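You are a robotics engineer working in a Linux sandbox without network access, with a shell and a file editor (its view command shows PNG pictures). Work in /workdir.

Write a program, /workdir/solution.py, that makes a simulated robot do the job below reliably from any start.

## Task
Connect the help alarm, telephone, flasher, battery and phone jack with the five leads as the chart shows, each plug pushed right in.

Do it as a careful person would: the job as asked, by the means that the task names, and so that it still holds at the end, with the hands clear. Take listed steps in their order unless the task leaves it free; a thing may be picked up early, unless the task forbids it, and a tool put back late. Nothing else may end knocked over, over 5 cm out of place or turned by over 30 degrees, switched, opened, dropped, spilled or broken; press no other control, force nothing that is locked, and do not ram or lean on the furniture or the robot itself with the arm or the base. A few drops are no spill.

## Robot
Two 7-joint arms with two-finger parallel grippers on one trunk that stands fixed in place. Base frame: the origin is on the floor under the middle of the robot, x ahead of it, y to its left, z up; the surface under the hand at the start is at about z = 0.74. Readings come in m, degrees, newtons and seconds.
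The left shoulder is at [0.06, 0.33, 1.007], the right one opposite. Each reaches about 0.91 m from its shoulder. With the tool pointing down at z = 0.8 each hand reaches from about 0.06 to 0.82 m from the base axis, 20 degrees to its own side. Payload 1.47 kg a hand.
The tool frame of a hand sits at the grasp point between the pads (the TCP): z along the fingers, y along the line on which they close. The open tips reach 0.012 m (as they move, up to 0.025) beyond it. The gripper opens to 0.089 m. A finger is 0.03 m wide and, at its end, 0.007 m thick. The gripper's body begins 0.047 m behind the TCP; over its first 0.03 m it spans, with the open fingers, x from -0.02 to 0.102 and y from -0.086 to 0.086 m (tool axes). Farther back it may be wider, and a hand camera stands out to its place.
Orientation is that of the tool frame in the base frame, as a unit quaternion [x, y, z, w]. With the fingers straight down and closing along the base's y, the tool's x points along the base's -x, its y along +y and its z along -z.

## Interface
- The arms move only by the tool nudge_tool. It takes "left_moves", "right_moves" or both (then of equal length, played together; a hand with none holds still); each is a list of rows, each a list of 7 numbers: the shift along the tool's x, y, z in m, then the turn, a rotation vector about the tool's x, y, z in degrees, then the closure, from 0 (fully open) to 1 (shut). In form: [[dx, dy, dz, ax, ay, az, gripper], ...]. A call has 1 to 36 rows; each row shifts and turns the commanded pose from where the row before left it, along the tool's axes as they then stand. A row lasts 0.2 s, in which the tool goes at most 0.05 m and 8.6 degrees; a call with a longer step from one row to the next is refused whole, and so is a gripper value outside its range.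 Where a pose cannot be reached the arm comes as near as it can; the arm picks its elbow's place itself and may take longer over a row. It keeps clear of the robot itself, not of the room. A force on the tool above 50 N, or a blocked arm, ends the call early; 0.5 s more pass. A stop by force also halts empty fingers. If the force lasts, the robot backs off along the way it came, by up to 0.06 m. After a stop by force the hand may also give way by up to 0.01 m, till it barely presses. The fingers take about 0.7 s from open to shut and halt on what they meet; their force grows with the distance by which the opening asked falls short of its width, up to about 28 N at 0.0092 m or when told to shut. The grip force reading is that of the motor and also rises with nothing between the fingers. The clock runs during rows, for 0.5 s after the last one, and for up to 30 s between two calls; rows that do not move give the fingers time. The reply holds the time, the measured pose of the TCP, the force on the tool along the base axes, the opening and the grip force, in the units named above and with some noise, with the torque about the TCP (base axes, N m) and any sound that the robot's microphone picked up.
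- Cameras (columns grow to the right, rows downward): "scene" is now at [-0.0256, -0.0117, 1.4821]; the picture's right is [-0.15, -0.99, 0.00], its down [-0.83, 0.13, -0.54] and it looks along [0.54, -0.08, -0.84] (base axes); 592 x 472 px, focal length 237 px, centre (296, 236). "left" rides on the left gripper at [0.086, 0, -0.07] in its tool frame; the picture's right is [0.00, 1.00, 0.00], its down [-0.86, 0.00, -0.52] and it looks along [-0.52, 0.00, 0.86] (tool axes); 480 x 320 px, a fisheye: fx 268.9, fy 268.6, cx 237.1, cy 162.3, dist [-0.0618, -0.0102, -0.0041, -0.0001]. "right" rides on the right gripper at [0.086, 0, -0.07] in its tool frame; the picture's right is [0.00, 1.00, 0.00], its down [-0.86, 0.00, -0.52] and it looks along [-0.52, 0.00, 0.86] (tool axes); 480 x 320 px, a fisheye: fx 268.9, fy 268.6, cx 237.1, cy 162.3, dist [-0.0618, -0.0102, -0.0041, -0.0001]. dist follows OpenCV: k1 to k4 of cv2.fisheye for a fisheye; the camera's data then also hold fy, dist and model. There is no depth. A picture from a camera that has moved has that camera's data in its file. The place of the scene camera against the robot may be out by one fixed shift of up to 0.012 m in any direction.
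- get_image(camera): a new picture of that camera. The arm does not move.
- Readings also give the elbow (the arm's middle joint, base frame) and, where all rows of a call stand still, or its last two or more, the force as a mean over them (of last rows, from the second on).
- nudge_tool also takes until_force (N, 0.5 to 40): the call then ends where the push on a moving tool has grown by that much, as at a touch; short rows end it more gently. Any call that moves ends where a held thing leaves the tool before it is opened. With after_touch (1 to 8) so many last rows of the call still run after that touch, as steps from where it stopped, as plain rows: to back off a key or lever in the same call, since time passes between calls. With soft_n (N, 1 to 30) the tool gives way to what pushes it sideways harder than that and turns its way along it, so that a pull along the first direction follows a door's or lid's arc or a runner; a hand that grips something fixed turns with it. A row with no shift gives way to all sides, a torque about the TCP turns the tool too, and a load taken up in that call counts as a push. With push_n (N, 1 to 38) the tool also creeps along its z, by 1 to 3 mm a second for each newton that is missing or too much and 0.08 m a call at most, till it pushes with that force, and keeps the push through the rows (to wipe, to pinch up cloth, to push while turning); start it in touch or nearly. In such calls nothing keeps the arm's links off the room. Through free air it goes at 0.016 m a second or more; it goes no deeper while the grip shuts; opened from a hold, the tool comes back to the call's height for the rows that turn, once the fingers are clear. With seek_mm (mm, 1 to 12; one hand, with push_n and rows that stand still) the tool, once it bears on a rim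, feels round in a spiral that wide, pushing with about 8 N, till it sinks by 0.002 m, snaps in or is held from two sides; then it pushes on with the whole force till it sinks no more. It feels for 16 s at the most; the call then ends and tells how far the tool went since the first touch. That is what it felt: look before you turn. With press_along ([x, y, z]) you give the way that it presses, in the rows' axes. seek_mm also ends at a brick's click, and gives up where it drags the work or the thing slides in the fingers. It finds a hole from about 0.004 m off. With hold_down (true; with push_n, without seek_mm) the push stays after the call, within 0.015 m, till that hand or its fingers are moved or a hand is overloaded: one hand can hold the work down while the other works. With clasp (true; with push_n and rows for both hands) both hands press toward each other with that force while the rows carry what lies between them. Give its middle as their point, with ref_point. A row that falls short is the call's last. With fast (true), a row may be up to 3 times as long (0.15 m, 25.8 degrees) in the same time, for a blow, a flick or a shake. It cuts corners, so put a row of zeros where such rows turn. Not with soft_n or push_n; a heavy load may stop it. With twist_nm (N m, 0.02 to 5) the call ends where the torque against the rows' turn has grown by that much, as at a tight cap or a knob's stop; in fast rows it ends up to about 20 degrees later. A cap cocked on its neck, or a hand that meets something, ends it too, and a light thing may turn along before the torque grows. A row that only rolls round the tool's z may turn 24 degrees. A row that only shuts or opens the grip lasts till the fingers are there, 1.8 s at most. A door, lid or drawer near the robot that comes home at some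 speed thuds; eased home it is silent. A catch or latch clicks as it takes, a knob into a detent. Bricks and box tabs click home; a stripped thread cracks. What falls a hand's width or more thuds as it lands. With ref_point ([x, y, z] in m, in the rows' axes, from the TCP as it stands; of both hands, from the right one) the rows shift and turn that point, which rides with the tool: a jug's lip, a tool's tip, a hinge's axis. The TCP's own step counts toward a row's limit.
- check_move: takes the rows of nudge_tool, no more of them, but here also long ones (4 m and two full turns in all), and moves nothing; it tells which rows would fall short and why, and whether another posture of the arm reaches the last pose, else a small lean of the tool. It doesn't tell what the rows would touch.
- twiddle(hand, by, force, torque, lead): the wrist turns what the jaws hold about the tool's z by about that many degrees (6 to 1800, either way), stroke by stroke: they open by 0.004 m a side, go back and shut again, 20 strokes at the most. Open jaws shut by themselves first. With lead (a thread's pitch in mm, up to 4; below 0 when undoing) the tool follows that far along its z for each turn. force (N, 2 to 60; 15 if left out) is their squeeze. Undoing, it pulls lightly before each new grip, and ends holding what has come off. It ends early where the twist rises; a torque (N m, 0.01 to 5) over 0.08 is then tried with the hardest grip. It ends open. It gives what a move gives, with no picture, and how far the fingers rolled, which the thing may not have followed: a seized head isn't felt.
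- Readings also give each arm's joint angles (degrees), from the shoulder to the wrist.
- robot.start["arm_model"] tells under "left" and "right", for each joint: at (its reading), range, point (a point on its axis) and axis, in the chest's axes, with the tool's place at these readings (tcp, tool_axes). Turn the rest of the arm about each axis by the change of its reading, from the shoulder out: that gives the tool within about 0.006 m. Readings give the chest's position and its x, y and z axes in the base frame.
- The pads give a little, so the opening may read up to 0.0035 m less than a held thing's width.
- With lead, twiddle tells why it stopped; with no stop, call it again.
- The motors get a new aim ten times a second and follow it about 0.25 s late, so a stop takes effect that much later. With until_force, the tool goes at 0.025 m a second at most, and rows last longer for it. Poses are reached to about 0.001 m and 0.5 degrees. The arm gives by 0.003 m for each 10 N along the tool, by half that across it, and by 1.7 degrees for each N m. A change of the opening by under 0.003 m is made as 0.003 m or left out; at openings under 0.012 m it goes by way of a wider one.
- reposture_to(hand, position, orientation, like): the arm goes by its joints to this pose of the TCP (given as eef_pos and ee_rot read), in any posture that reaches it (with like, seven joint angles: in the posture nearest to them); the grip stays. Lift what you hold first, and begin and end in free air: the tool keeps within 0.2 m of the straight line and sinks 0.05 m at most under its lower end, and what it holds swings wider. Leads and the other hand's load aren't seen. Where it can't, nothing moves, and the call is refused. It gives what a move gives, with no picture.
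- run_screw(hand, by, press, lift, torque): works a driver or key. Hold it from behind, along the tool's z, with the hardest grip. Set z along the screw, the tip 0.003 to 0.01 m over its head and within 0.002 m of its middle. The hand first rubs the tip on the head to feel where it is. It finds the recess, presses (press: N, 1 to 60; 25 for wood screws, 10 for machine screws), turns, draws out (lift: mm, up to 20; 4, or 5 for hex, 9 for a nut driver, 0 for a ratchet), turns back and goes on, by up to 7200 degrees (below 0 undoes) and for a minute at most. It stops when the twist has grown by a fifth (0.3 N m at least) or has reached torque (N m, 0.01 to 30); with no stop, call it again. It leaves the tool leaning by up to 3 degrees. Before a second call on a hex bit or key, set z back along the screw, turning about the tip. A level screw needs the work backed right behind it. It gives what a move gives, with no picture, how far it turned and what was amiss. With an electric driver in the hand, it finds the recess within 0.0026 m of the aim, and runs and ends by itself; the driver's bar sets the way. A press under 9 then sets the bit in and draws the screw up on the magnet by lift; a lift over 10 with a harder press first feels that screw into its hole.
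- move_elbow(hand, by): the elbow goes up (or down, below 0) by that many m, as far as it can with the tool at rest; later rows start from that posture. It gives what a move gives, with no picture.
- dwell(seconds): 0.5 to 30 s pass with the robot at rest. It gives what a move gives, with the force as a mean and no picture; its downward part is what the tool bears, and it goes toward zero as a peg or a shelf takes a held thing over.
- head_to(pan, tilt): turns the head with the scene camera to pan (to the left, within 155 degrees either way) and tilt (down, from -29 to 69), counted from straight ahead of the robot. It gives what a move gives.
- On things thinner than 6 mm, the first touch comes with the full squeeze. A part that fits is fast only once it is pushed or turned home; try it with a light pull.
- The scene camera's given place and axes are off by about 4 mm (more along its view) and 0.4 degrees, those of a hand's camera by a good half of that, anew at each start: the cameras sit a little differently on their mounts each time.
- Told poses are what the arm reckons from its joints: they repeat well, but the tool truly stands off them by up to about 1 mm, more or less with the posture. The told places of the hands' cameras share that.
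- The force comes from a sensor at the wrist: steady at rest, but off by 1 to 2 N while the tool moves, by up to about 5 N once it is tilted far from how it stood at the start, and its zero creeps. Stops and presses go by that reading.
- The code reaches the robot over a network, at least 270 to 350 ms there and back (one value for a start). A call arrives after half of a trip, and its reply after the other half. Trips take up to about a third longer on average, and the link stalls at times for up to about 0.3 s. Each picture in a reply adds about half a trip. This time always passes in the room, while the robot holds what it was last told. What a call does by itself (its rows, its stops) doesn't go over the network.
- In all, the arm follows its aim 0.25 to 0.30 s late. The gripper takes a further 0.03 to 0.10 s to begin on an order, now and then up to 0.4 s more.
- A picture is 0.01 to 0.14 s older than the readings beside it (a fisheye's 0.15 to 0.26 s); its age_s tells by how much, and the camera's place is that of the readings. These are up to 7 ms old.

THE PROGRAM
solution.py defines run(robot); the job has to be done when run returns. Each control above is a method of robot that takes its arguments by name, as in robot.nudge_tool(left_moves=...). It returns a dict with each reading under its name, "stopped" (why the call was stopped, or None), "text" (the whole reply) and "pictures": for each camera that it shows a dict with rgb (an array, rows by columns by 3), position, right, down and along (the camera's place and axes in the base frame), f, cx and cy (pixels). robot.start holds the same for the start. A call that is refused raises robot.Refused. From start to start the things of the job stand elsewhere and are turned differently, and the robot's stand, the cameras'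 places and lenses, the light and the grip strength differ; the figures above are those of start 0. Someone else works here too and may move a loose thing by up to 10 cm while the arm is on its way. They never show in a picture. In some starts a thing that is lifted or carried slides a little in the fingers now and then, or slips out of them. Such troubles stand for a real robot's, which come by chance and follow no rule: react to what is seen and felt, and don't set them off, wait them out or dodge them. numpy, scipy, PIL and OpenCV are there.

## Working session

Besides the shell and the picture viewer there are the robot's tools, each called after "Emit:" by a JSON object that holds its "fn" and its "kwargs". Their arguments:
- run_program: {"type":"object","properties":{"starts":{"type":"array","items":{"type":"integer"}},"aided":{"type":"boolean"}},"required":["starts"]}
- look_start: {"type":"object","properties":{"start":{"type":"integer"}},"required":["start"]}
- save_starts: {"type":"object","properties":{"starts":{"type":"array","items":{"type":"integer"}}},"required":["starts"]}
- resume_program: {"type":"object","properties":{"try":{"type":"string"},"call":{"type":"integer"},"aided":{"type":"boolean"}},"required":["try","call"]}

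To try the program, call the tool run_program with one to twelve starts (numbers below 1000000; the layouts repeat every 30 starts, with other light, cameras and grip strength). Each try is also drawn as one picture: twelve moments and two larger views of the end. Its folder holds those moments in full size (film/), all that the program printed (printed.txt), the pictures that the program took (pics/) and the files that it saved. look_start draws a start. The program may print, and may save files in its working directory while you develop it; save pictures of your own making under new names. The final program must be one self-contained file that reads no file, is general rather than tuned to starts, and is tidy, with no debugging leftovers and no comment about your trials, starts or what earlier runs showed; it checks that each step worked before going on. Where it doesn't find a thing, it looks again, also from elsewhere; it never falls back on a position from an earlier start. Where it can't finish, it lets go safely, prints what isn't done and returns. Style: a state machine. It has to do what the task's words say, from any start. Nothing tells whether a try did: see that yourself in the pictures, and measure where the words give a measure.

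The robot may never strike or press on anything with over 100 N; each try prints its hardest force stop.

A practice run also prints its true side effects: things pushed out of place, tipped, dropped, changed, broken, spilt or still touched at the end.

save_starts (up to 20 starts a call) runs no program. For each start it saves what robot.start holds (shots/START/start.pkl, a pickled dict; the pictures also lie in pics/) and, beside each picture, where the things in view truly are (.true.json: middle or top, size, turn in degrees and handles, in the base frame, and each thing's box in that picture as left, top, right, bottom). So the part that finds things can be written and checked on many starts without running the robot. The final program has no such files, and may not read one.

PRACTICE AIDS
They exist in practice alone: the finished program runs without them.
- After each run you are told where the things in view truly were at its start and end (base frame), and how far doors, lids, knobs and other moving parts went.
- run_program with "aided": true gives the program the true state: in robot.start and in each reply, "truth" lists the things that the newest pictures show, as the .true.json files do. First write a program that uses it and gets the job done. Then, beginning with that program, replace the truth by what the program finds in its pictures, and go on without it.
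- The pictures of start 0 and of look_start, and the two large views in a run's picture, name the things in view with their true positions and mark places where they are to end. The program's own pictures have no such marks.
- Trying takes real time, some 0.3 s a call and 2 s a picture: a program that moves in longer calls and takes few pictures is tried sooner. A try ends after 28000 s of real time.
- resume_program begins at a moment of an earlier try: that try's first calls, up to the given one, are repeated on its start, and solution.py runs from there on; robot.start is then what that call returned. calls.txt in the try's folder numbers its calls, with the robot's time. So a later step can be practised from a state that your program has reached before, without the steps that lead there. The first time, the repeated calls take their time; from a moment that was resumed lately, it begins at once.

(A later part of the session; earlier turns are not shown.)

```bash
cd /workdir && cat src/a_head.py src/d_geo.py
```

```text
"""Wire up the help station: five leads, ten plugs, each pushed right into its socket.

All poses are in the robot's base frame, in metres; angles are in degrees. A flat pose is
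(x, y, yaw), where yaw is the way in which a plug points or is pushed into a device's face.
"""
from collections import Counter, namedtuple
from contextlib import suppress
from copy import copy
from dataclasses import dataclass
from enum import Enum, auto
from functools import lru_cache
from itertools import islice

import cv2
import numpy as np
from scipy.spatial.transform import Rotation

# --------------------------------------------------------------------------- the things

TABLE = 0.740
PLUG_AXIS = 0.0065      # height of a lying plug's axis over the table
SOCKET_AXIS = 0.036     # height of every socket over the table
BODY = 0.026            # length of a plug's body
BOOT = 0.023            # from a plug's middle back to where its cord begins
CORD = 0.41             # length of a lead's cord

Kind = namedtuple("Kind", "width nose hole keyed")
FLAT = Kind(width=0.015, nose=0.0125, hole=(0.013, 0.009), keyed=True)
PIN = Kind(width=0.013, nose=0.014, hole=(0.004, 0.004), keyed=False)
BARREL = Kind(width=0.013, nose=0.010, hole=(0.006, 0.006), keyed=False)

FIXED = np.inf

# Friction is the push (N) that a device takes before it slides.
# Lettering is given by its width, foot and head; a mark on a device's top by its shade, its
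# stretch forward and to the left of the face's middle, and its height. Holds are bare places
# on the top (forward, left), away from all controls, where a hand may hold the device down.
Socket = namedtuple("Socket", "side kind label")
Device = namedtuple("Device", "shade width depth height peak foot friction title labels mark sockets holds",
                    defaults=[()])
DEVICES = {
    "help alarm": Device(
        "pale", 0.216, 0.13, 0.081, 0.089, 0.005, 6.0, (0.081, 0.068, 0.0765), (0.0505, 0.059),
        ("red", (0.046, 0.084), (-0.060, -0.024), 0.089),
        {"LINE": Socket(0.078, FLAT, 0.025), "PHONE": Socket(0.026, FLAT, 0.038),
         "BELL": Socket(-0.026, PIN, 0.029), "POWER": Socket(-0.078, BARREL, 0.038)},
        [(0.102, -0.084), (0.098, 0.004), (0.095, 0.045), (0.095, 0.084)]),
    "battery": Device(
        "charcoal", 0.114, 0.16, 0.087, 0.087, 0.006, 19.0, (0.057, 0.0725, 0.082), (0.051, 0.059),
        ("pale", (0.060, 0.098), (-0.034, 0.034), 0.087),
        {"12 V": Socket(0.028, BARREL, 0.022), "5 V": Socket(-0.028, BARREL, 0.016)},
        [(0.105, -0.020), (0.105, 0.020), (0.055, 0.046)]),
    "flasher": Device(
        "pale", 0.116, 0.09, 0.080, 0.145, 0.002, FIXED, (0.054, 0.066, 0.0745), (0.049, 0.057),
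        ("orange", (0.030, 0.060), (-0.015, 0.015), 0.112),
        {"BELL": Socket(0.028, PIN, 0.029), "POWER": Socket(-0.028, BARREL, 0.038)}),
    "telephone": Device(
        "pale", 0.146, 0.15, 0.081, 0.109, 0.0055, 7.5, (0.074, 0.0665, 0.075), (0.0505, 0.059),
        ("keys", (0.045, 0.105), (-0.050, 0.006), 0.085),
        {"LINE": Socket(0.0, FLAT, 0.025)},
        [(0.014, -0.040)]),
    "phone jack": Device(
        "pale", 0.057, 0.05, 0.080, 0.080, 0.0025, FIXED, (0.049, 0.068, 0.0735), (0.049, 0.0575),
        ("wood", (0.062, 0.075), (-0.020, 0.020), 0.080),
        {"LINE": Socket(0.0, FLAT, 0.025)}),
}

# The chart: the two sockets (its ends) that each lead joins.
CHART = {
    "grey": (("phone jack", "LINE"), ("help alarm", "LINE")),
    "blue": (("help alarm", "PHONE"), ("telephone", "LINE")),
    "yellow": (("help alarm", "BELL"), ("flasher", "BELL")),
    "red": (("battery", "12 V"), ("help alarm", "POWER")),
    "black": (("battery", "5 V"), ("flasher", "POWER")),
}

# Shades are told by brightness, warmth and greenness against the table's wood (log ratios).
# Each rule names one of these, a value that is not yet the shade and one that plainly is.
BRIGHT, WARM, GREEN = range(3)
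SHADES = {
    "red": [(GREEN, -0.17, -0.42), (WARM, -0.60, -0.30)],
    "yellow": [(GREEN, 0.13, 0.37)],
    "blue": [(WARM, -0.75, -1.20)],
    "grey": [(WARM, -0.25, -0.55), (WARM, -1.25, -0.95), (BRIGHT, -0.15, 0.20)],
    "black": [(WARM, -0.15, -0.45), (WARM, -1.20, -0.90), (BRIGHT, 0.00, -0.30)],
    "orange": [(WARM, 0.25, 0.55), (GREEN, -0.25, -0.10), (GREEN, 0.35, 0.20)],
    "pale": [(WARM, -0.12, -0.28), (BRIGHT, -0.45, -0.10)],
    "charcoal": [(BRIGHT, -0.45, -0.80)],
}
# Warmth and greenness of each lead's plugs, for telling how much of a pixel a plug covers.
TINTS = {"red": (0.50, -0.54), "yellow": (0.64, 0.42), "blue": (-1.55, -0.12),
         "grey": (-0.66, -0.07), "black": (-0.56, -0.08)}
# Seen from close behind, a plug's tint seems to lie so far ahead of its body.
SEEMS_AHEAD = {"red": 0.0, "yellow": -0.0018, "blue": -0.0007, "grey": -0.0008, "black": 0.003}

UP = np.array([0.0, 0.0, 1.0])


def kind_of(colour):
    device, label = CHART[colour][0]
    return DEVICES[device].sockets[label].kind


def socket_of(end):
    return DEVICES[end[0]].sockets[end[1]]


def far_end(colour, end):
    return CHART[colour][1 - CHART[colour].index(end)]


def ahead(yaw):
    return np.array([np.cos(np.radians(yaw)), np.sin(np.radians(yaw)), 0.0])


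def leftward(yaw):
    return ahead(yaw + 90)


def wrap(angle):
    return (angle + 180) % 360 - 180


def place(poses, points):
    """Base coordinates of points (forward, left, height over the table) of things at flat poses."""
    poses, points = np.asarray(poses, float)[..., None, :], np.atleast_2d(points)
    cos, sin = np.cos(np.radians(poses[..., 2])), np.sin(np.radians(poses[..., 2]))
    x = poses[..., 0] + cos * points[:, 0] - sin * points[:, 1]
    y = poses[..., 1] + sin * points[:, 0] + cos * points[:, 1]
    return np.stack([x, y, np.broadcast_to(TABLE + points[:, 2], x.shape)], -1)


def spot(pose, forward=0.0, left=0.0, height=0.0):
    return place(pose, (forward, left, height))[0]


def around(pose, moves):
    """The flat poses that are so far forward, to the left and turned from one."""
    return np.column_stack([place(pose, moves)[:, :2], pose[2] + moves[:, 2]])


def local(pose, points):
    """Forward and left coordinates of points as seen from a flat pose."""
    offset = np.asarray(points)[..., :2] - np.asarray(pose)[:2]
    return offset @ np.array([ahead(pose[2])[:2], leftward(pose[2])[:2]]).T


def lattice(*axes):
    return np.stack(np.meshgrid(*axes, indexing="ij"), -1).reshape(-1, len(axes)).astype(float)


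def span(low, high, step):
    return np.linspace(low, high, max(2, int(round(abs(high - low) / step)) + 1))


def ramp(values, low, high):
    return np.clip((values - low) / (high - low), 0, 1)


# --------------------------------------------------------------------------- ways and grasps

FINGER_HALF = 0.015     # half a finger's width
TIP = 0.025             # how far the tips of nearly shut fingers stand beyond the TCP
SET_BACK = 0.004        # the fingers' front edge is this far behind the plug's shoulder
LOOK_RISE = 0.075       # a plug is looked at from this far over its grasp
LOOK_OPENING = 0.055    # with the fingers this far open
CARRY_HEIGHT = 0.060    # of a carried plug's axis over the table
STAND_OFF = 0.032       # from a held plug's shoulder to the face, when the socket is sighted

# How a plug is taken: the hand's pitch, how far forward of the usual place on the plug,
# how high the finger tips stay over the table, and the opening with which they come down.
Grip = namedtuple("Grip", "pitch along gap opening")
FIRM_GRIPS = [Grip(pitch, 0.0, 0.001, 0.031) for pitch in (7, 2, 13)]
# These only serve to draw a plug out to a better place: by its boot or by its cord.
BOOT_GRIP = Grip(0, -0.025, 0.0035, 0.018)
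CORD_GRIPS = [Grip(0, along, 0.0008, 0.018) for along in (-0.036, -0.048, -0.060, -0.072, -0.088)]
# Where a cord is in the way of a firm grip, the fingers come down so far forward of the plug's
# body and so far open, and shove the cord off on their way to it.
LANDINGS = [(along / 1000, 0.031) for along in (0, 7, -7, 13, 19, 26, -14, 34, 44, -20)] \
    + [(0.038, 0.019), (0.054, 0.0), (-0.027, 0.017)]
NOTCH = Grip(0, -0.012, 0.0, 0.002)     # a cord that lies here, behind the body, cannot be shoved forward

# Corners of the fingers, the gripper's body, the camera and the wrist in the tool frame.
HAND = np.vstack([lattice([-0.015, 0.015], [-0.026, 0.026], [TIP, -0.01]),
                  lattice([-0.020, 0.040], [-0.056, 0, 0.056], [-0.047]),
                  lattice([0.070, 0.102], [-0.030, 0.030], [-0.047]),
                  lattice([-0.040], [-0.025, 0.025], [-0.10])])


def holding(shoulder, yaw, grip):
    """The hand's pose when the shoulder of the plug that it holds is at a point."""
    cos, sin = np.cos(np.radians(grip.pitch)), np.sin(np.radians(grip.pitch))
    forward = FINGER_HALF * cos + TIP * sin + SET_BACK - grip.along
    down = TIP * cos + FINGER_HALF * sin + grip.gap - PLUG_AXIS
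    return tool_pose(shoulder - forward * ahead(yaw) + down * UP, yaw, grip.pitch)


def grasp_pose(plug, grip):
    return holding(spot(plug, BODY / 2, 0, PLUG_AXIS), plug[2], grip)


def socket_pose(face, socket, grip, gap):
    return holding(spot(face, -gap, socket.side, SOCKET_AXIS), face[2], grip)


def held_points(pose, grip):
    """Rows of points across a held plug, in half millimetres from its cord to its nose."""
    level = holding(np.zeros(3), 0, grip)
    points = lattice(span(-0.048, 0.020, 0.0005), span(-0.006, 0.006, 0.001), [0]).reshape(-1, 13, 3)
    return pose.position + (points - level.position) @ level.axes @ pose.axes.T


def landings(grip):
    """The grips with which the fingers may come down; going forward, their tips have to be level."""
    return [Grip(grip.pitch if along >= 0 else 0, along, grip.gap, opening) for along, opening in LANDINGS]


def light_holds(view, colour, plug):
    """Grips on a plug's boot and cord, each with the pose that the plug would have on a straight cord."""
    cord, shown = follow_cord(view, colour, plug)
    holds = [(plug, BOOT_GRIP)]
    for grip in CORD_GRIPS:
        back = FINGER_HALF + SET_BACK - BODY / 2 - grip.along
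        middle = round((back - BOOT) / 0.004)
        piece = slice(middle - 3, middle + 4)
        if shown[piece].mean() > 0.35:
            pinched = cord[piece].mean(0)
            holds.append((np.array([*spot(pinched, back)[:2], pinched[2]]), grip))
    return holds


def nose_reach(colour, grip):
    """How far a held plug's nose stands ahead of the fingers."""
    return max(0.0, SET_BACK - grip.along + kind_of(colour).nose)


def clear_of_devices(poses, faces, nose=0.0, margin=0.006):
    """Whether the hand, with a plug's nose ahead of its fingers, keeps off the devices at all poses."""
    corners = np.vstack([HAND, [-FINGER_HALF - nose, 0, TIP]])
    points = np.vstack([pose.position + corners @ pose.axes.T for pose in poses])
    heights = points[:, 2] - TABLE
    for name, face in faces.items():
        device = DEVICES[name]
        forward, left = local(face, points).T
        within = (np.abs(left) < device.width / 2 + margin) & (forward < device.depth + margin)
        if (within & (forward > -margin) & (heights < device.height + margin)).any() or \
                (within & (forward > 0.015 - margin) & (heights < device.peak + margin)).any():
            return False
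    return True


def carry_route(start, end, faces, nose):
    """Waypoints that lift a plug, take it across clear of the devices and end at a pose."""
    height = TABLE + CARRY_HEIGHT + TIP - PLUG_AXIS
    lifted, over = at_height(start, height), at_height(end, height)
    back = -ahead(np.mean([face[2] for face in faces.values()]))
    for detour in (0.0, 0.025, 0.05, 0.09, 0.14):
        route = [lifted, shifted(lifted, back * detour), shifted(over, back * detour), over]
        if clear_of_devices(trace(route, 0.012, 8)[2:-1] or [over], faces, nose):
            return [lifted, over, end] if detour == 0 else route + [end]
    return None


def press_routes(face, device, socket, side):
    """Ways for a hand's shut fingers down onto a device's top behind a socket, from the hand's own side."""
    holds = [hold for hold in device.holds if side * (hold[1] - socket.side) > -0.025]
    plugging = hand_core(socket_pose(face, socket, FIRM_GRIPS[0], 0))
    for hold in sorted(holds, key=lambda hold: abs(hold[1] - socket.side - 0.01 * side))[:2]:
        for turn, lean in lattice(side * np.array([-68, -58, -80, -45]), [28, 40, 52, 60, 68]):
            pose = tool_pose(spot(face, *hold, device.height), face[2] + turn + 180, -lean)
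            pose = shifted(pose, -pose.axes @ (-FINGER_HALF, 0, TIP))
            over = shifted(pose, 0.05 * UP)
            if keep_apart(hand_core(pose), plugging):
                yield [at_height(shifted(over, -0.13 * ahead(face[2] + turn)), ENTRY), over, pose]


# --------------------------------------------------------------------------- the order of the plugs

# A loose plug, the end of its lead at which it belongs, and its pose when it is seated there.
Loose = namedtuple("Loose", "colour end plug seat")


def cord_between(first, second):
    """Roughly how a stiff cord lies between plugs at two poses."""
    part, bow = np.linspace(0, 1, 40)[:, None, None], span(0, 0.3, 0.01)[:, None]
    curves = (1 - part) ** 2 * ((1 + 2 * part) * spot(first, -BOOT) - 3 * part * bow * ahead(first[2])) \
        + part ** 2 * ((3 - 2 * part) * spot(second, -BOOT) - 3 * (1 - part) * bow * ahead(second[2]))
    return curves[:, np.abs(np.linalg.norm(np.diff(curves, axis=0), axis=2).sum(0) - CORD).argmin()]


def hindrance(moved, mate, lying, row):
    """How much the cord from a moved plug to its mate comes over or across each plug that is left lying."""
    cord, harm = cord_between(moved.seat, mate), []
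    for other in lying:
        own = other.colour == moved.colour
        gap = np.linalg.norm((cord[:16] if own else cord) - spot(other.plug, -0.008), axis=1).min()
        start, goal, between = local(row, [moved.plug, moved.seat, other.plug])[:, 1]
        harm.append(ramp(gap, 0.045, 0.02) + ((start - between) * (goal - between) < 0) * (1.2 if own else 0.3))
    return harm


def hindrances(lying, far_seats, row):
    """For each loose plug, the least that cords get in the way of the others if it goes first."""
    mates = [next((k for k, other in enumerate(lying) if other.colour == one.colour and other is not one), None)
             for one in lying]
    harm = [[hindrance(one, pose, lying, row) for pose in (seat, seat if mate is None else lying[mate].plug)]
            for one, seat, mate in zip(lying, far_seats, mates)]

    @lru_cache(None)
    def least(first, rest):
        now = sum(harm[first][mates[first] in rest][k] for k in rest)
        return now + 0.95 * min((least(k, rest - {k}) for k in rest), default=0)

    return [least(k, frozenset(range(len(lying))) - {k}) for k in range(len(lying))]
```

```bash
cd /workdir && cat src/b_vision.py
```

```text
# --------------------------------------------------------------------------- seeing

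CAMERA_PLACE = np.array([0.0853, 0.0001, -0.0711])
CAMERA_AXES = np.array([[0, -0.8561, -0.5168], [1, 0, 0], [0, -0.5168, 0.8561]])

# Outline of an open finger in the tool frame (mm): ends of each edge, and a point inside it.
FINGER_EDGES = [
    ((10.9, 44.4, 9.7), (-10.5, 44.4, 9.6), 8), ((-14.0, 44.4, 5.0), (-14.0, 44.4, -20.8), 10),
    ((15, 53.0, -11.4), (15, 53.1, -25.6), 7), ((15, 52.1, 5.9), (15, 52.1, -3.3), 4),
    ((15, 47.0, 9.9), (15, 49.5, 9.7), 3), ((15, 63.2, -43.0), (15, 67.3, -47.2), 4),
    ((15, 56.5, -30.9), (15, 58.5, -31.2), 3),
]
FINGER_MIDDLE = (6, 44.4, -8)
LINK_MIDDLE = (15, 56, -44)


def fisheye(picture, rays):
    """Pixels at which a hand camera sees rays given in its own axes."""
    radius = np.hypot(rays[..., 0], rays[..., 1]) + 1e-9
    angle = np.minimum(np.arctan2(radius, rays[..., 2]), 1.35)
    square = angle * angle
    k1, k2, k3, k4 = picture["dist"]
    scale = angle * (1 + square * (k1 + square * (k2 + square * (k3 + square * k4)))) / radius
    return np.stack([picture["cx"] + picture["f"] * scale * rays[..., 0],
                     picture["cy"] + picture["fy"] * scale * rays[..., 1]], -1)


def sample(image, pixels):
    """Values of a float image at an array (rows, columns, 2) of pixels; zero outside it."""
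    pixels = pixels.astype(np.float32)
    return np.vstack([cv2.remap(image, pixels[i:i + 20000], None, cv2.INTER_LINEAR)
                      for i in range(0, len(pixels), 20000)])


def blur(image, sigma):
    return cv2.GaussianBlur(image.astype(np.float32), (0, 0), sigma)


def camera_mount(picture):
    """Where the camera truly sits in the tool frame, from the outline of the open fingers."""
    def pixels(points):
        return fisheye(picture, (points - CAMERA_PLACE) @ CAMERA_AXES)

    points, normals = [], []
    for start, end, count in FINGER_EDGES:
        for mirror in np.array([[1e-3, 1e-3, 1e-3], [1e-3, -1e-3, 1e-3]]):
            edge = np.linspace(start, end, count) * mirror
            along = pixels(edge[-1]) - pixels(edge[0])
            normal = along[::-1] * [1, -1] / np.linalg.norm(along)
            inside = pixels(mirror * (LINK_MIDDLE if start[2] < -30 else FINGER_MIDDLE))
            points.append(edge)
            normals += [normal * np.sign((pixels(edge).mean(0) - inside) @ normal)] * count
    points, normals = np.vstack(points), np.array(normals)
    grey = blur(np.sqrt(picture["rgb"].mean(2)), 1.0)
    best = np.zeros(4)      # the camera's shift, and how far blur has swollen the outline
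    for step, reach in ((1e-3, 11), (4e-4, 2), (1.5e-4, 2), (5e-5, 2)):
        steps = np.arange(-reach, reach + 1) * step
        tries = best + lattice(steps, steps, steps, steps * 1000 if reach == 2 else [0])
        outline = pixels(points - tries[:, None, :3]) + normals * tries[:, None, 3:]
        contrast = sample(grey, outline + 1.5 * normals) - sample(grey, outline - 1.5 * normals)
        scores = np.tanh(contrast / 4).mean(1)
        best = tries[scores.argmax()]
    return CAMERA_PLACE + best[:3], scores.max()


def finger_reach(opening):
    """How far the finger tips stand beyond the TCP."""
    return np.interp(opening, [0.03, 0.053, 0.072, 0.089], [0.025, 0.022, 0.018, 0.012])


class View:
    """A hand camera's picture with its true place, turned into maps that patterns are read from."""

    def __init__(self, picture, tcp, mount, opening):
        self.picture = picture
        self.axes = np.array([picture["right"], picture["down"], picture["along"]], float).T
        tool = self.axes @ CAMERA_AXES.T
        self.position = tcp + tool @ mount
        rows, columns = np.indices(picture["rgb"].shape[:2])
        self.seen = (np.hypot(columns - picture["cx"], rows - picture["cy"]) < 243).astype(np.float32)
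        tip, half = finger_reach(opening), opening / 2
        for side in (-1, 1):
            pad = lattice([-0.016, 0.016], [half - 0.0005, half + 0.010], [tip - 0.04, tip])
            link = np.vstack([lattice([-0.016, 0.016], [half + 0.001, half + 0.020], [tip - 0.039]),
                              lattice([-0.016, 0.020], [0.008 + half / 2, 0.050 + half / 1.5], [-0.047])])
            for part in (pad, link):
                self.hide(tcp + (part * [1, side, 1]) @ tool.T)
        self.tone = self.against_wood()
        self.maps = {}

    def against_wood(self):
        """Brightness, warmth and greenness of each pixel against those of the wood near it."""
        red, green, blue = np.log(blur(self.picture["rgb"], 0.7) + 4).transpose(2, 0, 1)
        tone = np.dstack([(red + green + blue) / 3, red - blue, green - (red + blue) / 2])
        wood = np.array([4.3, 0.73, 0.08])
        for reach in ((1.2, 0.28, 0.09), (0.8, 0.15, 0.06), (0.8, 0.15, 0.06)):
            bare = (np.abs(tone - wood) < reach).all(2) & (self.seen > 0)
            if bare.any():
                wood = np.median(tone[bare], 0)
        near = (blur(tone * bare[..., None], 18) + 0.03 * wood) / (blur(bare, 18) + 0.03)[..., None]
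        return (tone - near).astype(np.float32)

    def project(self, points):
        return fisheye(self.picture, (points - self.position) @ self.axes)

    def sharpness(self, points):
        """1 for points near the camera and the picture's middle, falling to 0 where small things blur."""
        radius = np.linalg.norm(self.project(points) - (self.picture["cx"], self.picture["cy"]), axis=-1)
        return ramp(radius, 215, 130) * ramp(np.linalg.norm(points - self.position, axis=-1), 0.55, 0.33)

    def hide(self, corners):
        """Leave out what the convex body with these corners covers."""
        ends = np.array([(a, b) for a in corners for b in corners])
        edges = np.linspace(ends[:, 0], ends[:, 1], 7).reshape(-1, 3)
        if (((edges - self.position) @ self.axes)[:, 2] > 0).any():
            cv2.fillConvexPoly(self.seen, cv2.convexHull(np.round(self.project(edges)).astype(np.int32)), 0)

    def without(self, colours):
        """The same view with the cords of some colours painted over by what lies beside them."""
        cords = blur(np.max([0 * self.seen, *map(self.map, colours)], 0) > 0.4, 1.0) > 0.15
        paint = ~cords * self.seen
        beside = blur(self.tone * paint[..., None], 2.2) / (blur(paint, 2.2) + 1e-3)[..., None]
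        painted = copy(self)
        painted.tone, painted.maps = np.where(cords[..., None], beside, self.tone), {"not wood": self.map("not wood")}
        return painted

    def map(self, name):
        """For each pixel, how well (0 to 1) it answers to the name."""
        if name not in self.maps:
            self.maps[name] = self.make_map(name).astype(np.float32)
        return self.maps[name]

    def make_map(self, name):
        if name.startswith("not "):
            return 1 - self.map(name[4:])
        if name in SHADES:
            return np.prod([ramp(self.tone[..., part], *limits) for part, *limits in SHADES[name]], 0)
        if name == "wood":
            bright, warm, green = self.tone.transpose(2, 0, 1)
            tint = np.maximum(np.hypot(warm, 1.5 * green), -warm - 0.4 * bright)
            return ramp(tint, 0.38, 0.12) * ramp(bright, -1.0, -0.55)
        if name.endswith(" tint"):
            full = np.array(TINTS[name[:-5]]) * (1, 1.5)
            tint = self.tone[..., 1:] * (1, 1.5)
            share = tint @ full / (full @ full)
            return ramp(share, 0.15, 0.85) * ramp(np.linalg.norm(tint - share[..., None] * full, axis=2), 0.6, 0.3)
        if name.endswith(" cord"):
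            return cv2.morphologyEx(self.map(name[:-5]), cv2.MORPH_OPEN, np.ones((3, 3)))
        if name == "keys":
            return ramp(blur(self.map("dark print"), 5), 0.08, 0.25) * self.map("not wood")
        grey = blur(self.picture["rgb"].mean(2), 0.7)
        disc = cv2.getStructuringElement(cv2.MORPH_ELLIPSE, (19, 19))
        if name == "dark print":
            ground = cv2.morphologyEx(grey, cv2.MORPH_CLOSE, disc)
            return ramp((ground - grey) / (ground + 10), 0.04, 0.6)
        ground = cv2.morphologyEx(grey, cv2.MORPH_OPEN, disc)
        return ramp((grey - ground) / (ground + 25), 0.06, 0.8)

    def read(self, name, points):
        """The map's values at rows of points, and how far each point is in sight."""
        pixels = self.project(points)
        seen = sample(self.seen, pixels)
        return sample(self.map(name), pixels) * seen, seen

    def score(self, pattern, poses, needed=0.7):
        """How well a pattern fits at each pose; a part of it that is mostly out of sight counts less."""
        total = 0
        for name, points, weight in pattern:
            values, seen = self.read(name, place(poses, points))
            total = total + weight * values.sum(1) / np.maximum(seen.sum(1), needed * len(points))
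        return total

    def refine(self, pattern, pose, levels, needed=0.7):
        """Climb to the best fit near a pose; each level gives a shift, a turn and their multiples."""
        for shift, turn, count in levels:
            steps = np.arange(-count, count + 1)
            poses = around(pose, lattice(steps * shift, steps * shift, np.unique(steps * turn)))
            scores = self.score(pattern, poses, needed)
            pose = poses[scores.argmax()]
        return pose, scores.max()


# --------------------------------------------------------------------------- finding devices

def on_face(sides, heights):
    return lattice([0], sides, heights)


def oval(side, width, height, square):
    """Points on an outline round a socket's middle."""
    angles = np.radians(np.arange(0, 360, 22.5))
    rim = np.column_stack([np.cos(angles), np.sin(angles)])
    if square:
        rim /= np.abs(rim).max(1, keepdims=True)
    rim = rim * (width / 2, height / 2) + (side, SOCKET_AXIS)
    return np.column_stack([np.zeros(len(rim)), rim])


def socket_pattern(device, sockets, weight):
    """Dark holes in a light face, or light rings on a dark one."""
    def outlines(*margins):
        return np.vstack([oval(s.side, s.kind.hole[0] + 2 * m, s.kind.hole[1] + 2 * m, s.kind.keyed)
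                          for s in sockets for m in margins])

    if device.shade == "charcoal":
        return [("light print", outlines(0.0006), 2 * weight),
                ("light print", outlines(-0.002, 0.003), -2 * weight)]
    return [("dark print", outlines(-0.0007), weight), ("dark print", outlines(0.0012), -weight)]


def face_pattern(device, margin, taken=()):
    """A device's front: its colour over the wood, its lettering and its free sockets."""
    ink = "light print" if device.shade == "charcoal" else "dark print"
    half = device.width / 2 - margin - 0.002
    sides = span(-half, half, device.width / 24)
    words = [(0.0, *device.title)] + [(s.side, s.label, *device.labels) for s in device.sockets.values()]
    letters, borders = [], []
    for side, width, foot, head in words:
        across = span(side - width / 2 + 0.001, side + width / 2 - 0.001, 0.002 + margin / 2)
        upright = span(foot + 0.001, head - 0.001, 0.003)
        letters.append(on_face(across, upright))
        borders += [on_face(across, [foot - 0.003]), on_face(across[::2], [head + 0.003]),
                    on_face([side - width / 2 - 0.003, side + width / 2 + 0.003], np.repeat(upright, 2))]
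    pattern = [("wood", on_face(sides, [device.foot - margin]), 0.5),
               ("not wood", on_face(sides, [device.foot + margin]), 0.5),
               (ink, np.vstack(letters), 1.5), (ink, np.vstack(borders), -1.5)]
    free = [socket for label, socket in device.sockets.items() if label not in taken]
    return pattern + (socket_pattern(device, free, 1.0) if free else [])


def block_pattern(device):
    """A face of the right shade and width that stands on the wood, with the device's mark on top."""
    half = device.width / 2
    sides = np.linspace(-half + 0.006, half - 0.006, 8)
    shade, forward, left, height = device.mark
    return [("wood", on_face(sides, [-0.012]), 0.5),
            (device.shade, on_face(sides, [0.014, 0.026, 0.063]), 1.0),
            ("wood", on_face([-half - 0.011, half + 0.011], [0.0, 0.008]), 0.3),
            (shade, lattice(np.linspace(*forward, 3), np.linspace(*left, 4), [height]), 0.7)]


def box(pose, forward, left, height):
    return place(pose, lattice(forward, left, height))


def device_box(name, pose, margin=0.0):
    device = DEVICES[name]
    half = device.width / 2 + margin + (0.018 if device.friction == FIXED else 0)
    return box(pose, [-margin, device.depth], [-half, half], [0, device.height])


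def fit_face(view, name, pose, taken=(), needed=0.7):
    """The exact pose of a face that is known to within a centimetre, and the fit's score."""
    device = DEVICES[name]
    pose, _ = view.refine(face_pattern(device, 0.005, taken), pose, [(0.003, 2.5, 4), (0.0015, 1.2, 2)], needed)
    return view.refine(face_pattern(device, 0.002, taken), pose,
                       [(0.0008, 0.6, 3), (0.0003, 0.3, 2), (0.00012, 0.12, 2)], needed)


def rated_face(view, name, pose, taken=()):
    """Like fit_face, with a score for the whole device (about 3 or more if it is plainly there)."""
    device = DEVICES[name]
    pose, score = fit_face(view, name, pose, taken)
    no_holes = 0.4 if len(taken) == len(device.sockets) else 0.0
    return pose, 0.7 * score + no_holes + view.score(block_pattern(device), pose[None])[0]


def find_face(view, name, taken=()):
    """Search a whole view for a device's face; gives its pose and its score."""
    device = DEVICES[name]
    cells = lattice(span(0.30, 0.95, 0.006), span(-0.70, 0.70, 0.007), [0])
    scores = view.score([("wood", on_face([-0.01, 0.01], [-0.012]), 0.5),
                         (device.shade, on_face([-0.012, 0.012], [0.014, 0.026]), 0.5)], cells)
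    cells = cells[np.argsort(-scores)[:2000]]
    poses = (cells[:, None] + lattice([0], [0], span(-56, 56, 7))).reshape(-1, 3)
    scores = view.score(block_pattern(device), poses)
    finds = []
    for _ in range(3):
        guess = poses[scores.argmax()]
        scores[np.linalg.norm(poses[:, :2] - guess[:2], axis=1) < 0.015] = -1
        finds.append(rated_face(view, name, guess, taken))
    return max(finds, key=lambda find: find[1])


def row_of(faces):
    """The middle of the row of devices, whose ends are fixed to the table."""
    left, right = faces["phone jack"], faces["flasher"]
    return np.array([*(left + right)[:2] / 2, np.degrees(np.arctan2(right[0] - left[0], left[1] - right[1]))])


def sight_socket(view, name, label, face, taken):
    """A face's pose from close by, set sideways by the one hole; the score is that of the hole."""
    device = DEVICES[name]
    pattern = face_pattern(device, 0.002, taken) + socket_pattern(device, [device.sockets[label]], 1.0)
    face, _ = view.refine(pattern, face, [(0.001, 0, 7), (0.0003, 0, 2), (0.00012, 0, 2)], 0.35)
    moves = lattice(span(-0.002, 0.002, 0.0002), span(-0.002, 0.002, 0.0001), [0])
    scores = view.score(socket_pattern(device, [device.sockets[label]], 1.0), around(face, moves), 0.5)
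    best = moves[scores >= scores.max() - 0.1 * abs(scores.max())].mean(0)
    note("hole", best * 1000)
    return np.array([*spot(face, 0, best[1])[:2], face[2]]), scores.max()


# --------------------------------------------------------------------------- finding plugs

def on_plug(forward, left):
    return lattice(forward, left, [PLUG_AXIS])


def plug_pattern(colour):
    """A thick stretch of the lead's colour with the thin boot and cord on one end only."""
    other = "not " + colour
    cord = lattice(span(-0.044, -0.026, 0.003), [0], [0.004])
    beyond = span(0.020, 0.030, 0.005) + (0.011 if colour == "grey" else 0)
    return [(colour, on_plug(span(-0.011, 0.011, 0.0037), [-0.004, 0, 0.004]), 0.30),
            (colour, on_plug([-0.021, -0.017], [0]), 0.08),
            ("not wood", cord, 0.14),
            (other, on_plug(span(-0.010, 0.010, 0.005), [-0.013, 0.013]), 0.18),
            (other, on_plug([-0.030, -0.025, -0.020], [-0.0075, 0.0075]), 0.12),
            (other, on_plug(beyond, [-0.003, 0, 0.003]), 0.10),
            ("wood", on_plug([-0.03, 0, 0.03], [-0.022, 0.022]), 0.08)]


def outline_pattern(colour, view, pose):
    """Points just inside and just outside the outline that a plug's body shows in this view."""
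    kind = kind_of(colour)
    slope = np.abs(local(pose, view.position)) / (view.position[2] - TABLE - PLUG_AXIS)
    end = BODY / 2 + PLUG_AXIS * slope[0] * (1 if kind.keyed else 0.6)
    half = kind.width / 2 + PLUG_AXIS * slope[1] if kind.keyed else PLUG_AXIS * np.hypot(1, slope[1])

    def ring(margin):
        points = [on_plug(span(-0.011, 0.011, 0.002), [-half - margin, half + margin]),
                  on_plug([-end - margin] * 3, [-0.0055, 0.0055]),
                  on_plug(span(-0.024, -0.018, 0.002), [-0.003 - margin, 0.003 + margin])]
        if colour != "grey":
            points.append(on_plug([end + margin], span(-0.005, 0.005, 0.002)))
        return np.vstack(points)

    return [(f"{colour} tint", ring(-0.001), 0.5), (f"not {colour} tint", ring(0.001), 0.5)]


def colour_share(view, colour, pose):
    """How much of a plug's body at this pose shows its colour."""
    return view.score([(colour, on_plug(span(-0.010, 0.010, 0.002), [-0.0035, 0, 0.0035]), 1.0)], pose[None], 0.8)[0]


def plug_score(view, colour, pose):
    """From 0 to 1: how surely a plug of this colour lies at the pose."""
    def share(name, forward, left):
        return view.score([(name, on_plug(forward, left), 1.0)], pose[None], 0.8)[0]

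    flanks = share(f"{colour} tint", span(-0.010, 0.010, 0.002), [-0.0045, 0.0045])
    thick = min(colour_share(view, colour, pose) + 0.1, flanks)
    corded = share("not wood", span(-0.034, -0.024, 0.002), [0])
    on_table = min(share("wood", span(-0.04, 0.01, 0.01), side * span(0.018, 0.04, 0.007)) for side in (-1, 1))
    gates = ramp(thick, 0.4, 0.75) * ramp(corded, 0.1, 0.5) * ramp(on_table, 0.1, 0.4)
    return gates * view.score(plug_pattern(colour), pose[None], 0.9)[0]


def likely(yaw):
    """A plug that seems to point back at the robot has more often a cord lying across its nose."""
    return 1 - 0.2 * ramp(np.abs(wrap(yaw)), 100, 140)


def fit_outline(view, colour, pose):
    """The exact pose of a plug that is known to within a few millimetres."""
    levels = [(0.0012, 3, 3), (0.0005, 1.2, 2), (0.0002, 0.5, 2)]
    return view.refine(outline_pattern(colour, view, pose), pose, levels)[0]


def find_plugs(view, colour):
    """Poses of the plugs of a colour that lie in a view, each with its score, the best first."""
    xs, ys = span(0.15, 0.90, 0.003), span(-0.70, 0.70, 0.003)
    cells = lattice(xs, ys, [TABLE + PLUG_AXIS]).reshape(len(xs), len(ys), 3)
    thick = blur(view.read(colour, cells)[0], 1.3) * ramp(blur(view.read("wood", cells)[0], 6), 0.1, 0.4)
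    thick *= view.sharpness(cells) > 0
    found, own_cord = [], [(f"{colour} tint", lattice(span(-0.040, -0.028, 0.003), [0], [0.004]), 0.12)]
    for _ in range(7):
        row, column = np.unravel_index(thick.argmax(), thick.shape)
        if thick[row, column] < 0.4:
            break
        cv2.circle(thick, (int(column), int(row)), 5, 0, -1)
        steps = span(-0.012, 0.012, 0.003)
        poses = lattice(xs[row] + steps, ys[column] + steps, np.arange(-180, 180, 12))
        scores = view.score(plug_pattern(colour) + own_cord, poses, 0.9) * likely(poses[:, 2])
        pose = fit_outline(view, colour, poses[scores.argmax()])
        trust = likely(pose[2]) * (0.8 + 0.2 * view.sharpness(spot(pose)))
        found.append((pose, trust * plug_score(view, colour, pose)))
    return apart(found)


def apart(found):
    """The best of each group of finds (pose, score, ...) that are the same plug."""
    kept = []
    for find in sorted(found, key=lambda find: -find[1]):
        if all((np.abs(local(other[0], find[0])) > (0.03, 0.009)).any() for other in kept):
            kept.append(find)
    return kept


def spot_plugs(view, colour, hanging):
    """Like find_plugs, but also finds those over which the cords of other leads hang."""
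    covered = find_plugs(view.without(hanging), colour) if hanging else []
    return apart(find_plugs(view, colour)
                 + [(pose, 0.92 * score) for pose, score in covered if colour_share(view, colour, pose) > 0.3])


def sight_plug(view, colour, plug):
    """The pose of a plug that lies between the open fingers, and how plain its outline is (0 to 1)."""
    kind, pattern = kind_of(colour), []
    for name, way in ((f"{colour} tint", -1), (f"not {colour} tint", 1)):
        out = way * span(0.0005, 0.002, 0.00075)
        flanks = on_plug(span(-0.010, 0.010, 0.005), np.outer([-1, 1], kind.width / 2 + out).ravel())
        heel = lattice(-BODY / 2 - 3 * out, [-0.0058, 0.0058], [0 if kind.keyed else 0.003])
        across = [-0.0066, 0.0066] if colour == "grey" else [-0.002, 0, 0.002]
        brow = lattice(BODY / 2 + 2.5 * out, across, [2 * PLUG_AXIS])
        pattern += [(name, flanks, 0.25), (name, heel, 0.125), (name, brow, 0.125)]
    poses = around(plug, lattice(span(-0.030, 0.016, 0.002), span(-0.010, 0.010, 0.001), span(-16, 16, 8)))
    pose, score = view.refine(pattern, poses[view.score(pattern, poses).argmax()], [(0.0006, 3, 2), (0.0003, 1.5, 2)])
    return np.array([*spot(pose, -SEEMS_AHEAD[colour])[:2], pose[2]]), score


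def follow_cord(view, colour, plug):
    """Flat poses along the cord behind a plug, 4 mm apart, and how much of its colour each shows."""
    tracks, shown, scores = np.array([[[*spot(plug, -BOOT)[:2], plug[2]]]]), np.ones((1, 1)), np.zeros(1)
    turns = np.array([-10, -5, 0, 5, 10])
    for _ in range(24):
        places = place(tracks[:, -1], [0.003 * UP - 0.004 * ahead(turn) for turn in turns])
        tint = view.read(f"{colour} tint", places)[0]
        gains = scores[:, None] + tint + 0.3 * view.read("not wood", places)[0] - 0.002 * turns ** 2
        kept, turn = np.unravel_index(np.argsort(-gains, axis=None)[:300], gains.shape)
        steps = np.column_stack([places[kept, turn, :2], tracks[kept, -1, 2] + turns[turn]])
        tracks, scores = np.hstack([tracks[kept], steps[:, None]]), gains[kept, turn]
        shown = np.column_stack([shown[kept], tint[kept, turn]])
    return tracks[0], shown[0]


def bareness(views, poses):
    """For each pose, the share of plain wood where a plug and the fingers would be, in the best view."""
    zone = lattice(span(-0.050, 0.034, 0.003), span(-0.030, 0.030, 0.003), [0.002, 0.028])
    return np.max([view.read("wood", place(poses, zone))[0].mean(1)
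                   * ramp(view.sharpness(place(poses, (0, 0, 0))[:, 0]), 0.1, 0.4) for view in views], 0)


def clutter(view, colour, plug, grip):
    """How many square millimetres of other things lie under the fingers of a grip or hang in their way."""
    front, outer = BODY / 2 - SET_BACK + grip.along, grip.opening / 2 + 0.008
    zone = lattice(span(front - 0.031, front + 0.002, 0.001), span(-outer, outer, 0.001), [0.003])
    own = np.interp(zone[:, 0], [-0.026, -0.017, -0.015, 0.021, 0.023], [0.0055, 0.007, 0.0105, 0.0105, 0])
    under = place(plug[None], zone[np.abs(zone[:, 1]) >= own])
    over = place(plug, zone) + lattice([0], [0], [0.005, 0.017, 0.029])[:, None]
    return (view.read("not wood", under)[0] > 0.6).sum() \
        + sum((view.read(f"{other} cord", over)[0] > 0.6).sum() for other in CHART if other != colour) / 5


def held_profile(view, plug):
    """How sharply the picture changes along a held plug, given by points on its axis and beside it."""
    light = sample(np.log(blur(view.picture["rgb"], 0.7) + 10), view.project(plug))
    return np.tanh(np.linalg.norm(np.gradient(light, axis=0), axis=2) / 0.08)


def slide(before, after):
    """By how many steps the second of two profiles is shifted, and how much better it fits so."""
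    reach = 16
    shifts = np.arange(-reach, reach + 1)
    fits = np.array([np.corrcoef(before[reach:-reach].ravel(), np.roll(after, -shift, 0)[reach:-reach].ravel())[0, 1]
                     for shift in shifts])
    return shifts[fits.argmax()], fits.max() - fits[reach]


def filled(views, face, socket):
    """From 0 to 1: how plainly a plug's boot and cord stick out of a socket; 1 if no view shows the place."""
    sides = socket.side + span(-0.008, 0.008, 0.001)
    points = place(face[None], lattice(span(-0.044, -0.034, 0.002), sides, [SOCKET_AXIS]))
    reads = [view.read("not wood", points) for view in views if view.sharpness(points).min() > 0.3]
    return max((values.reshape(6, -1).max(1).mean() for values, seen in reads if seen.min() > 0.9), default=1.0)
```

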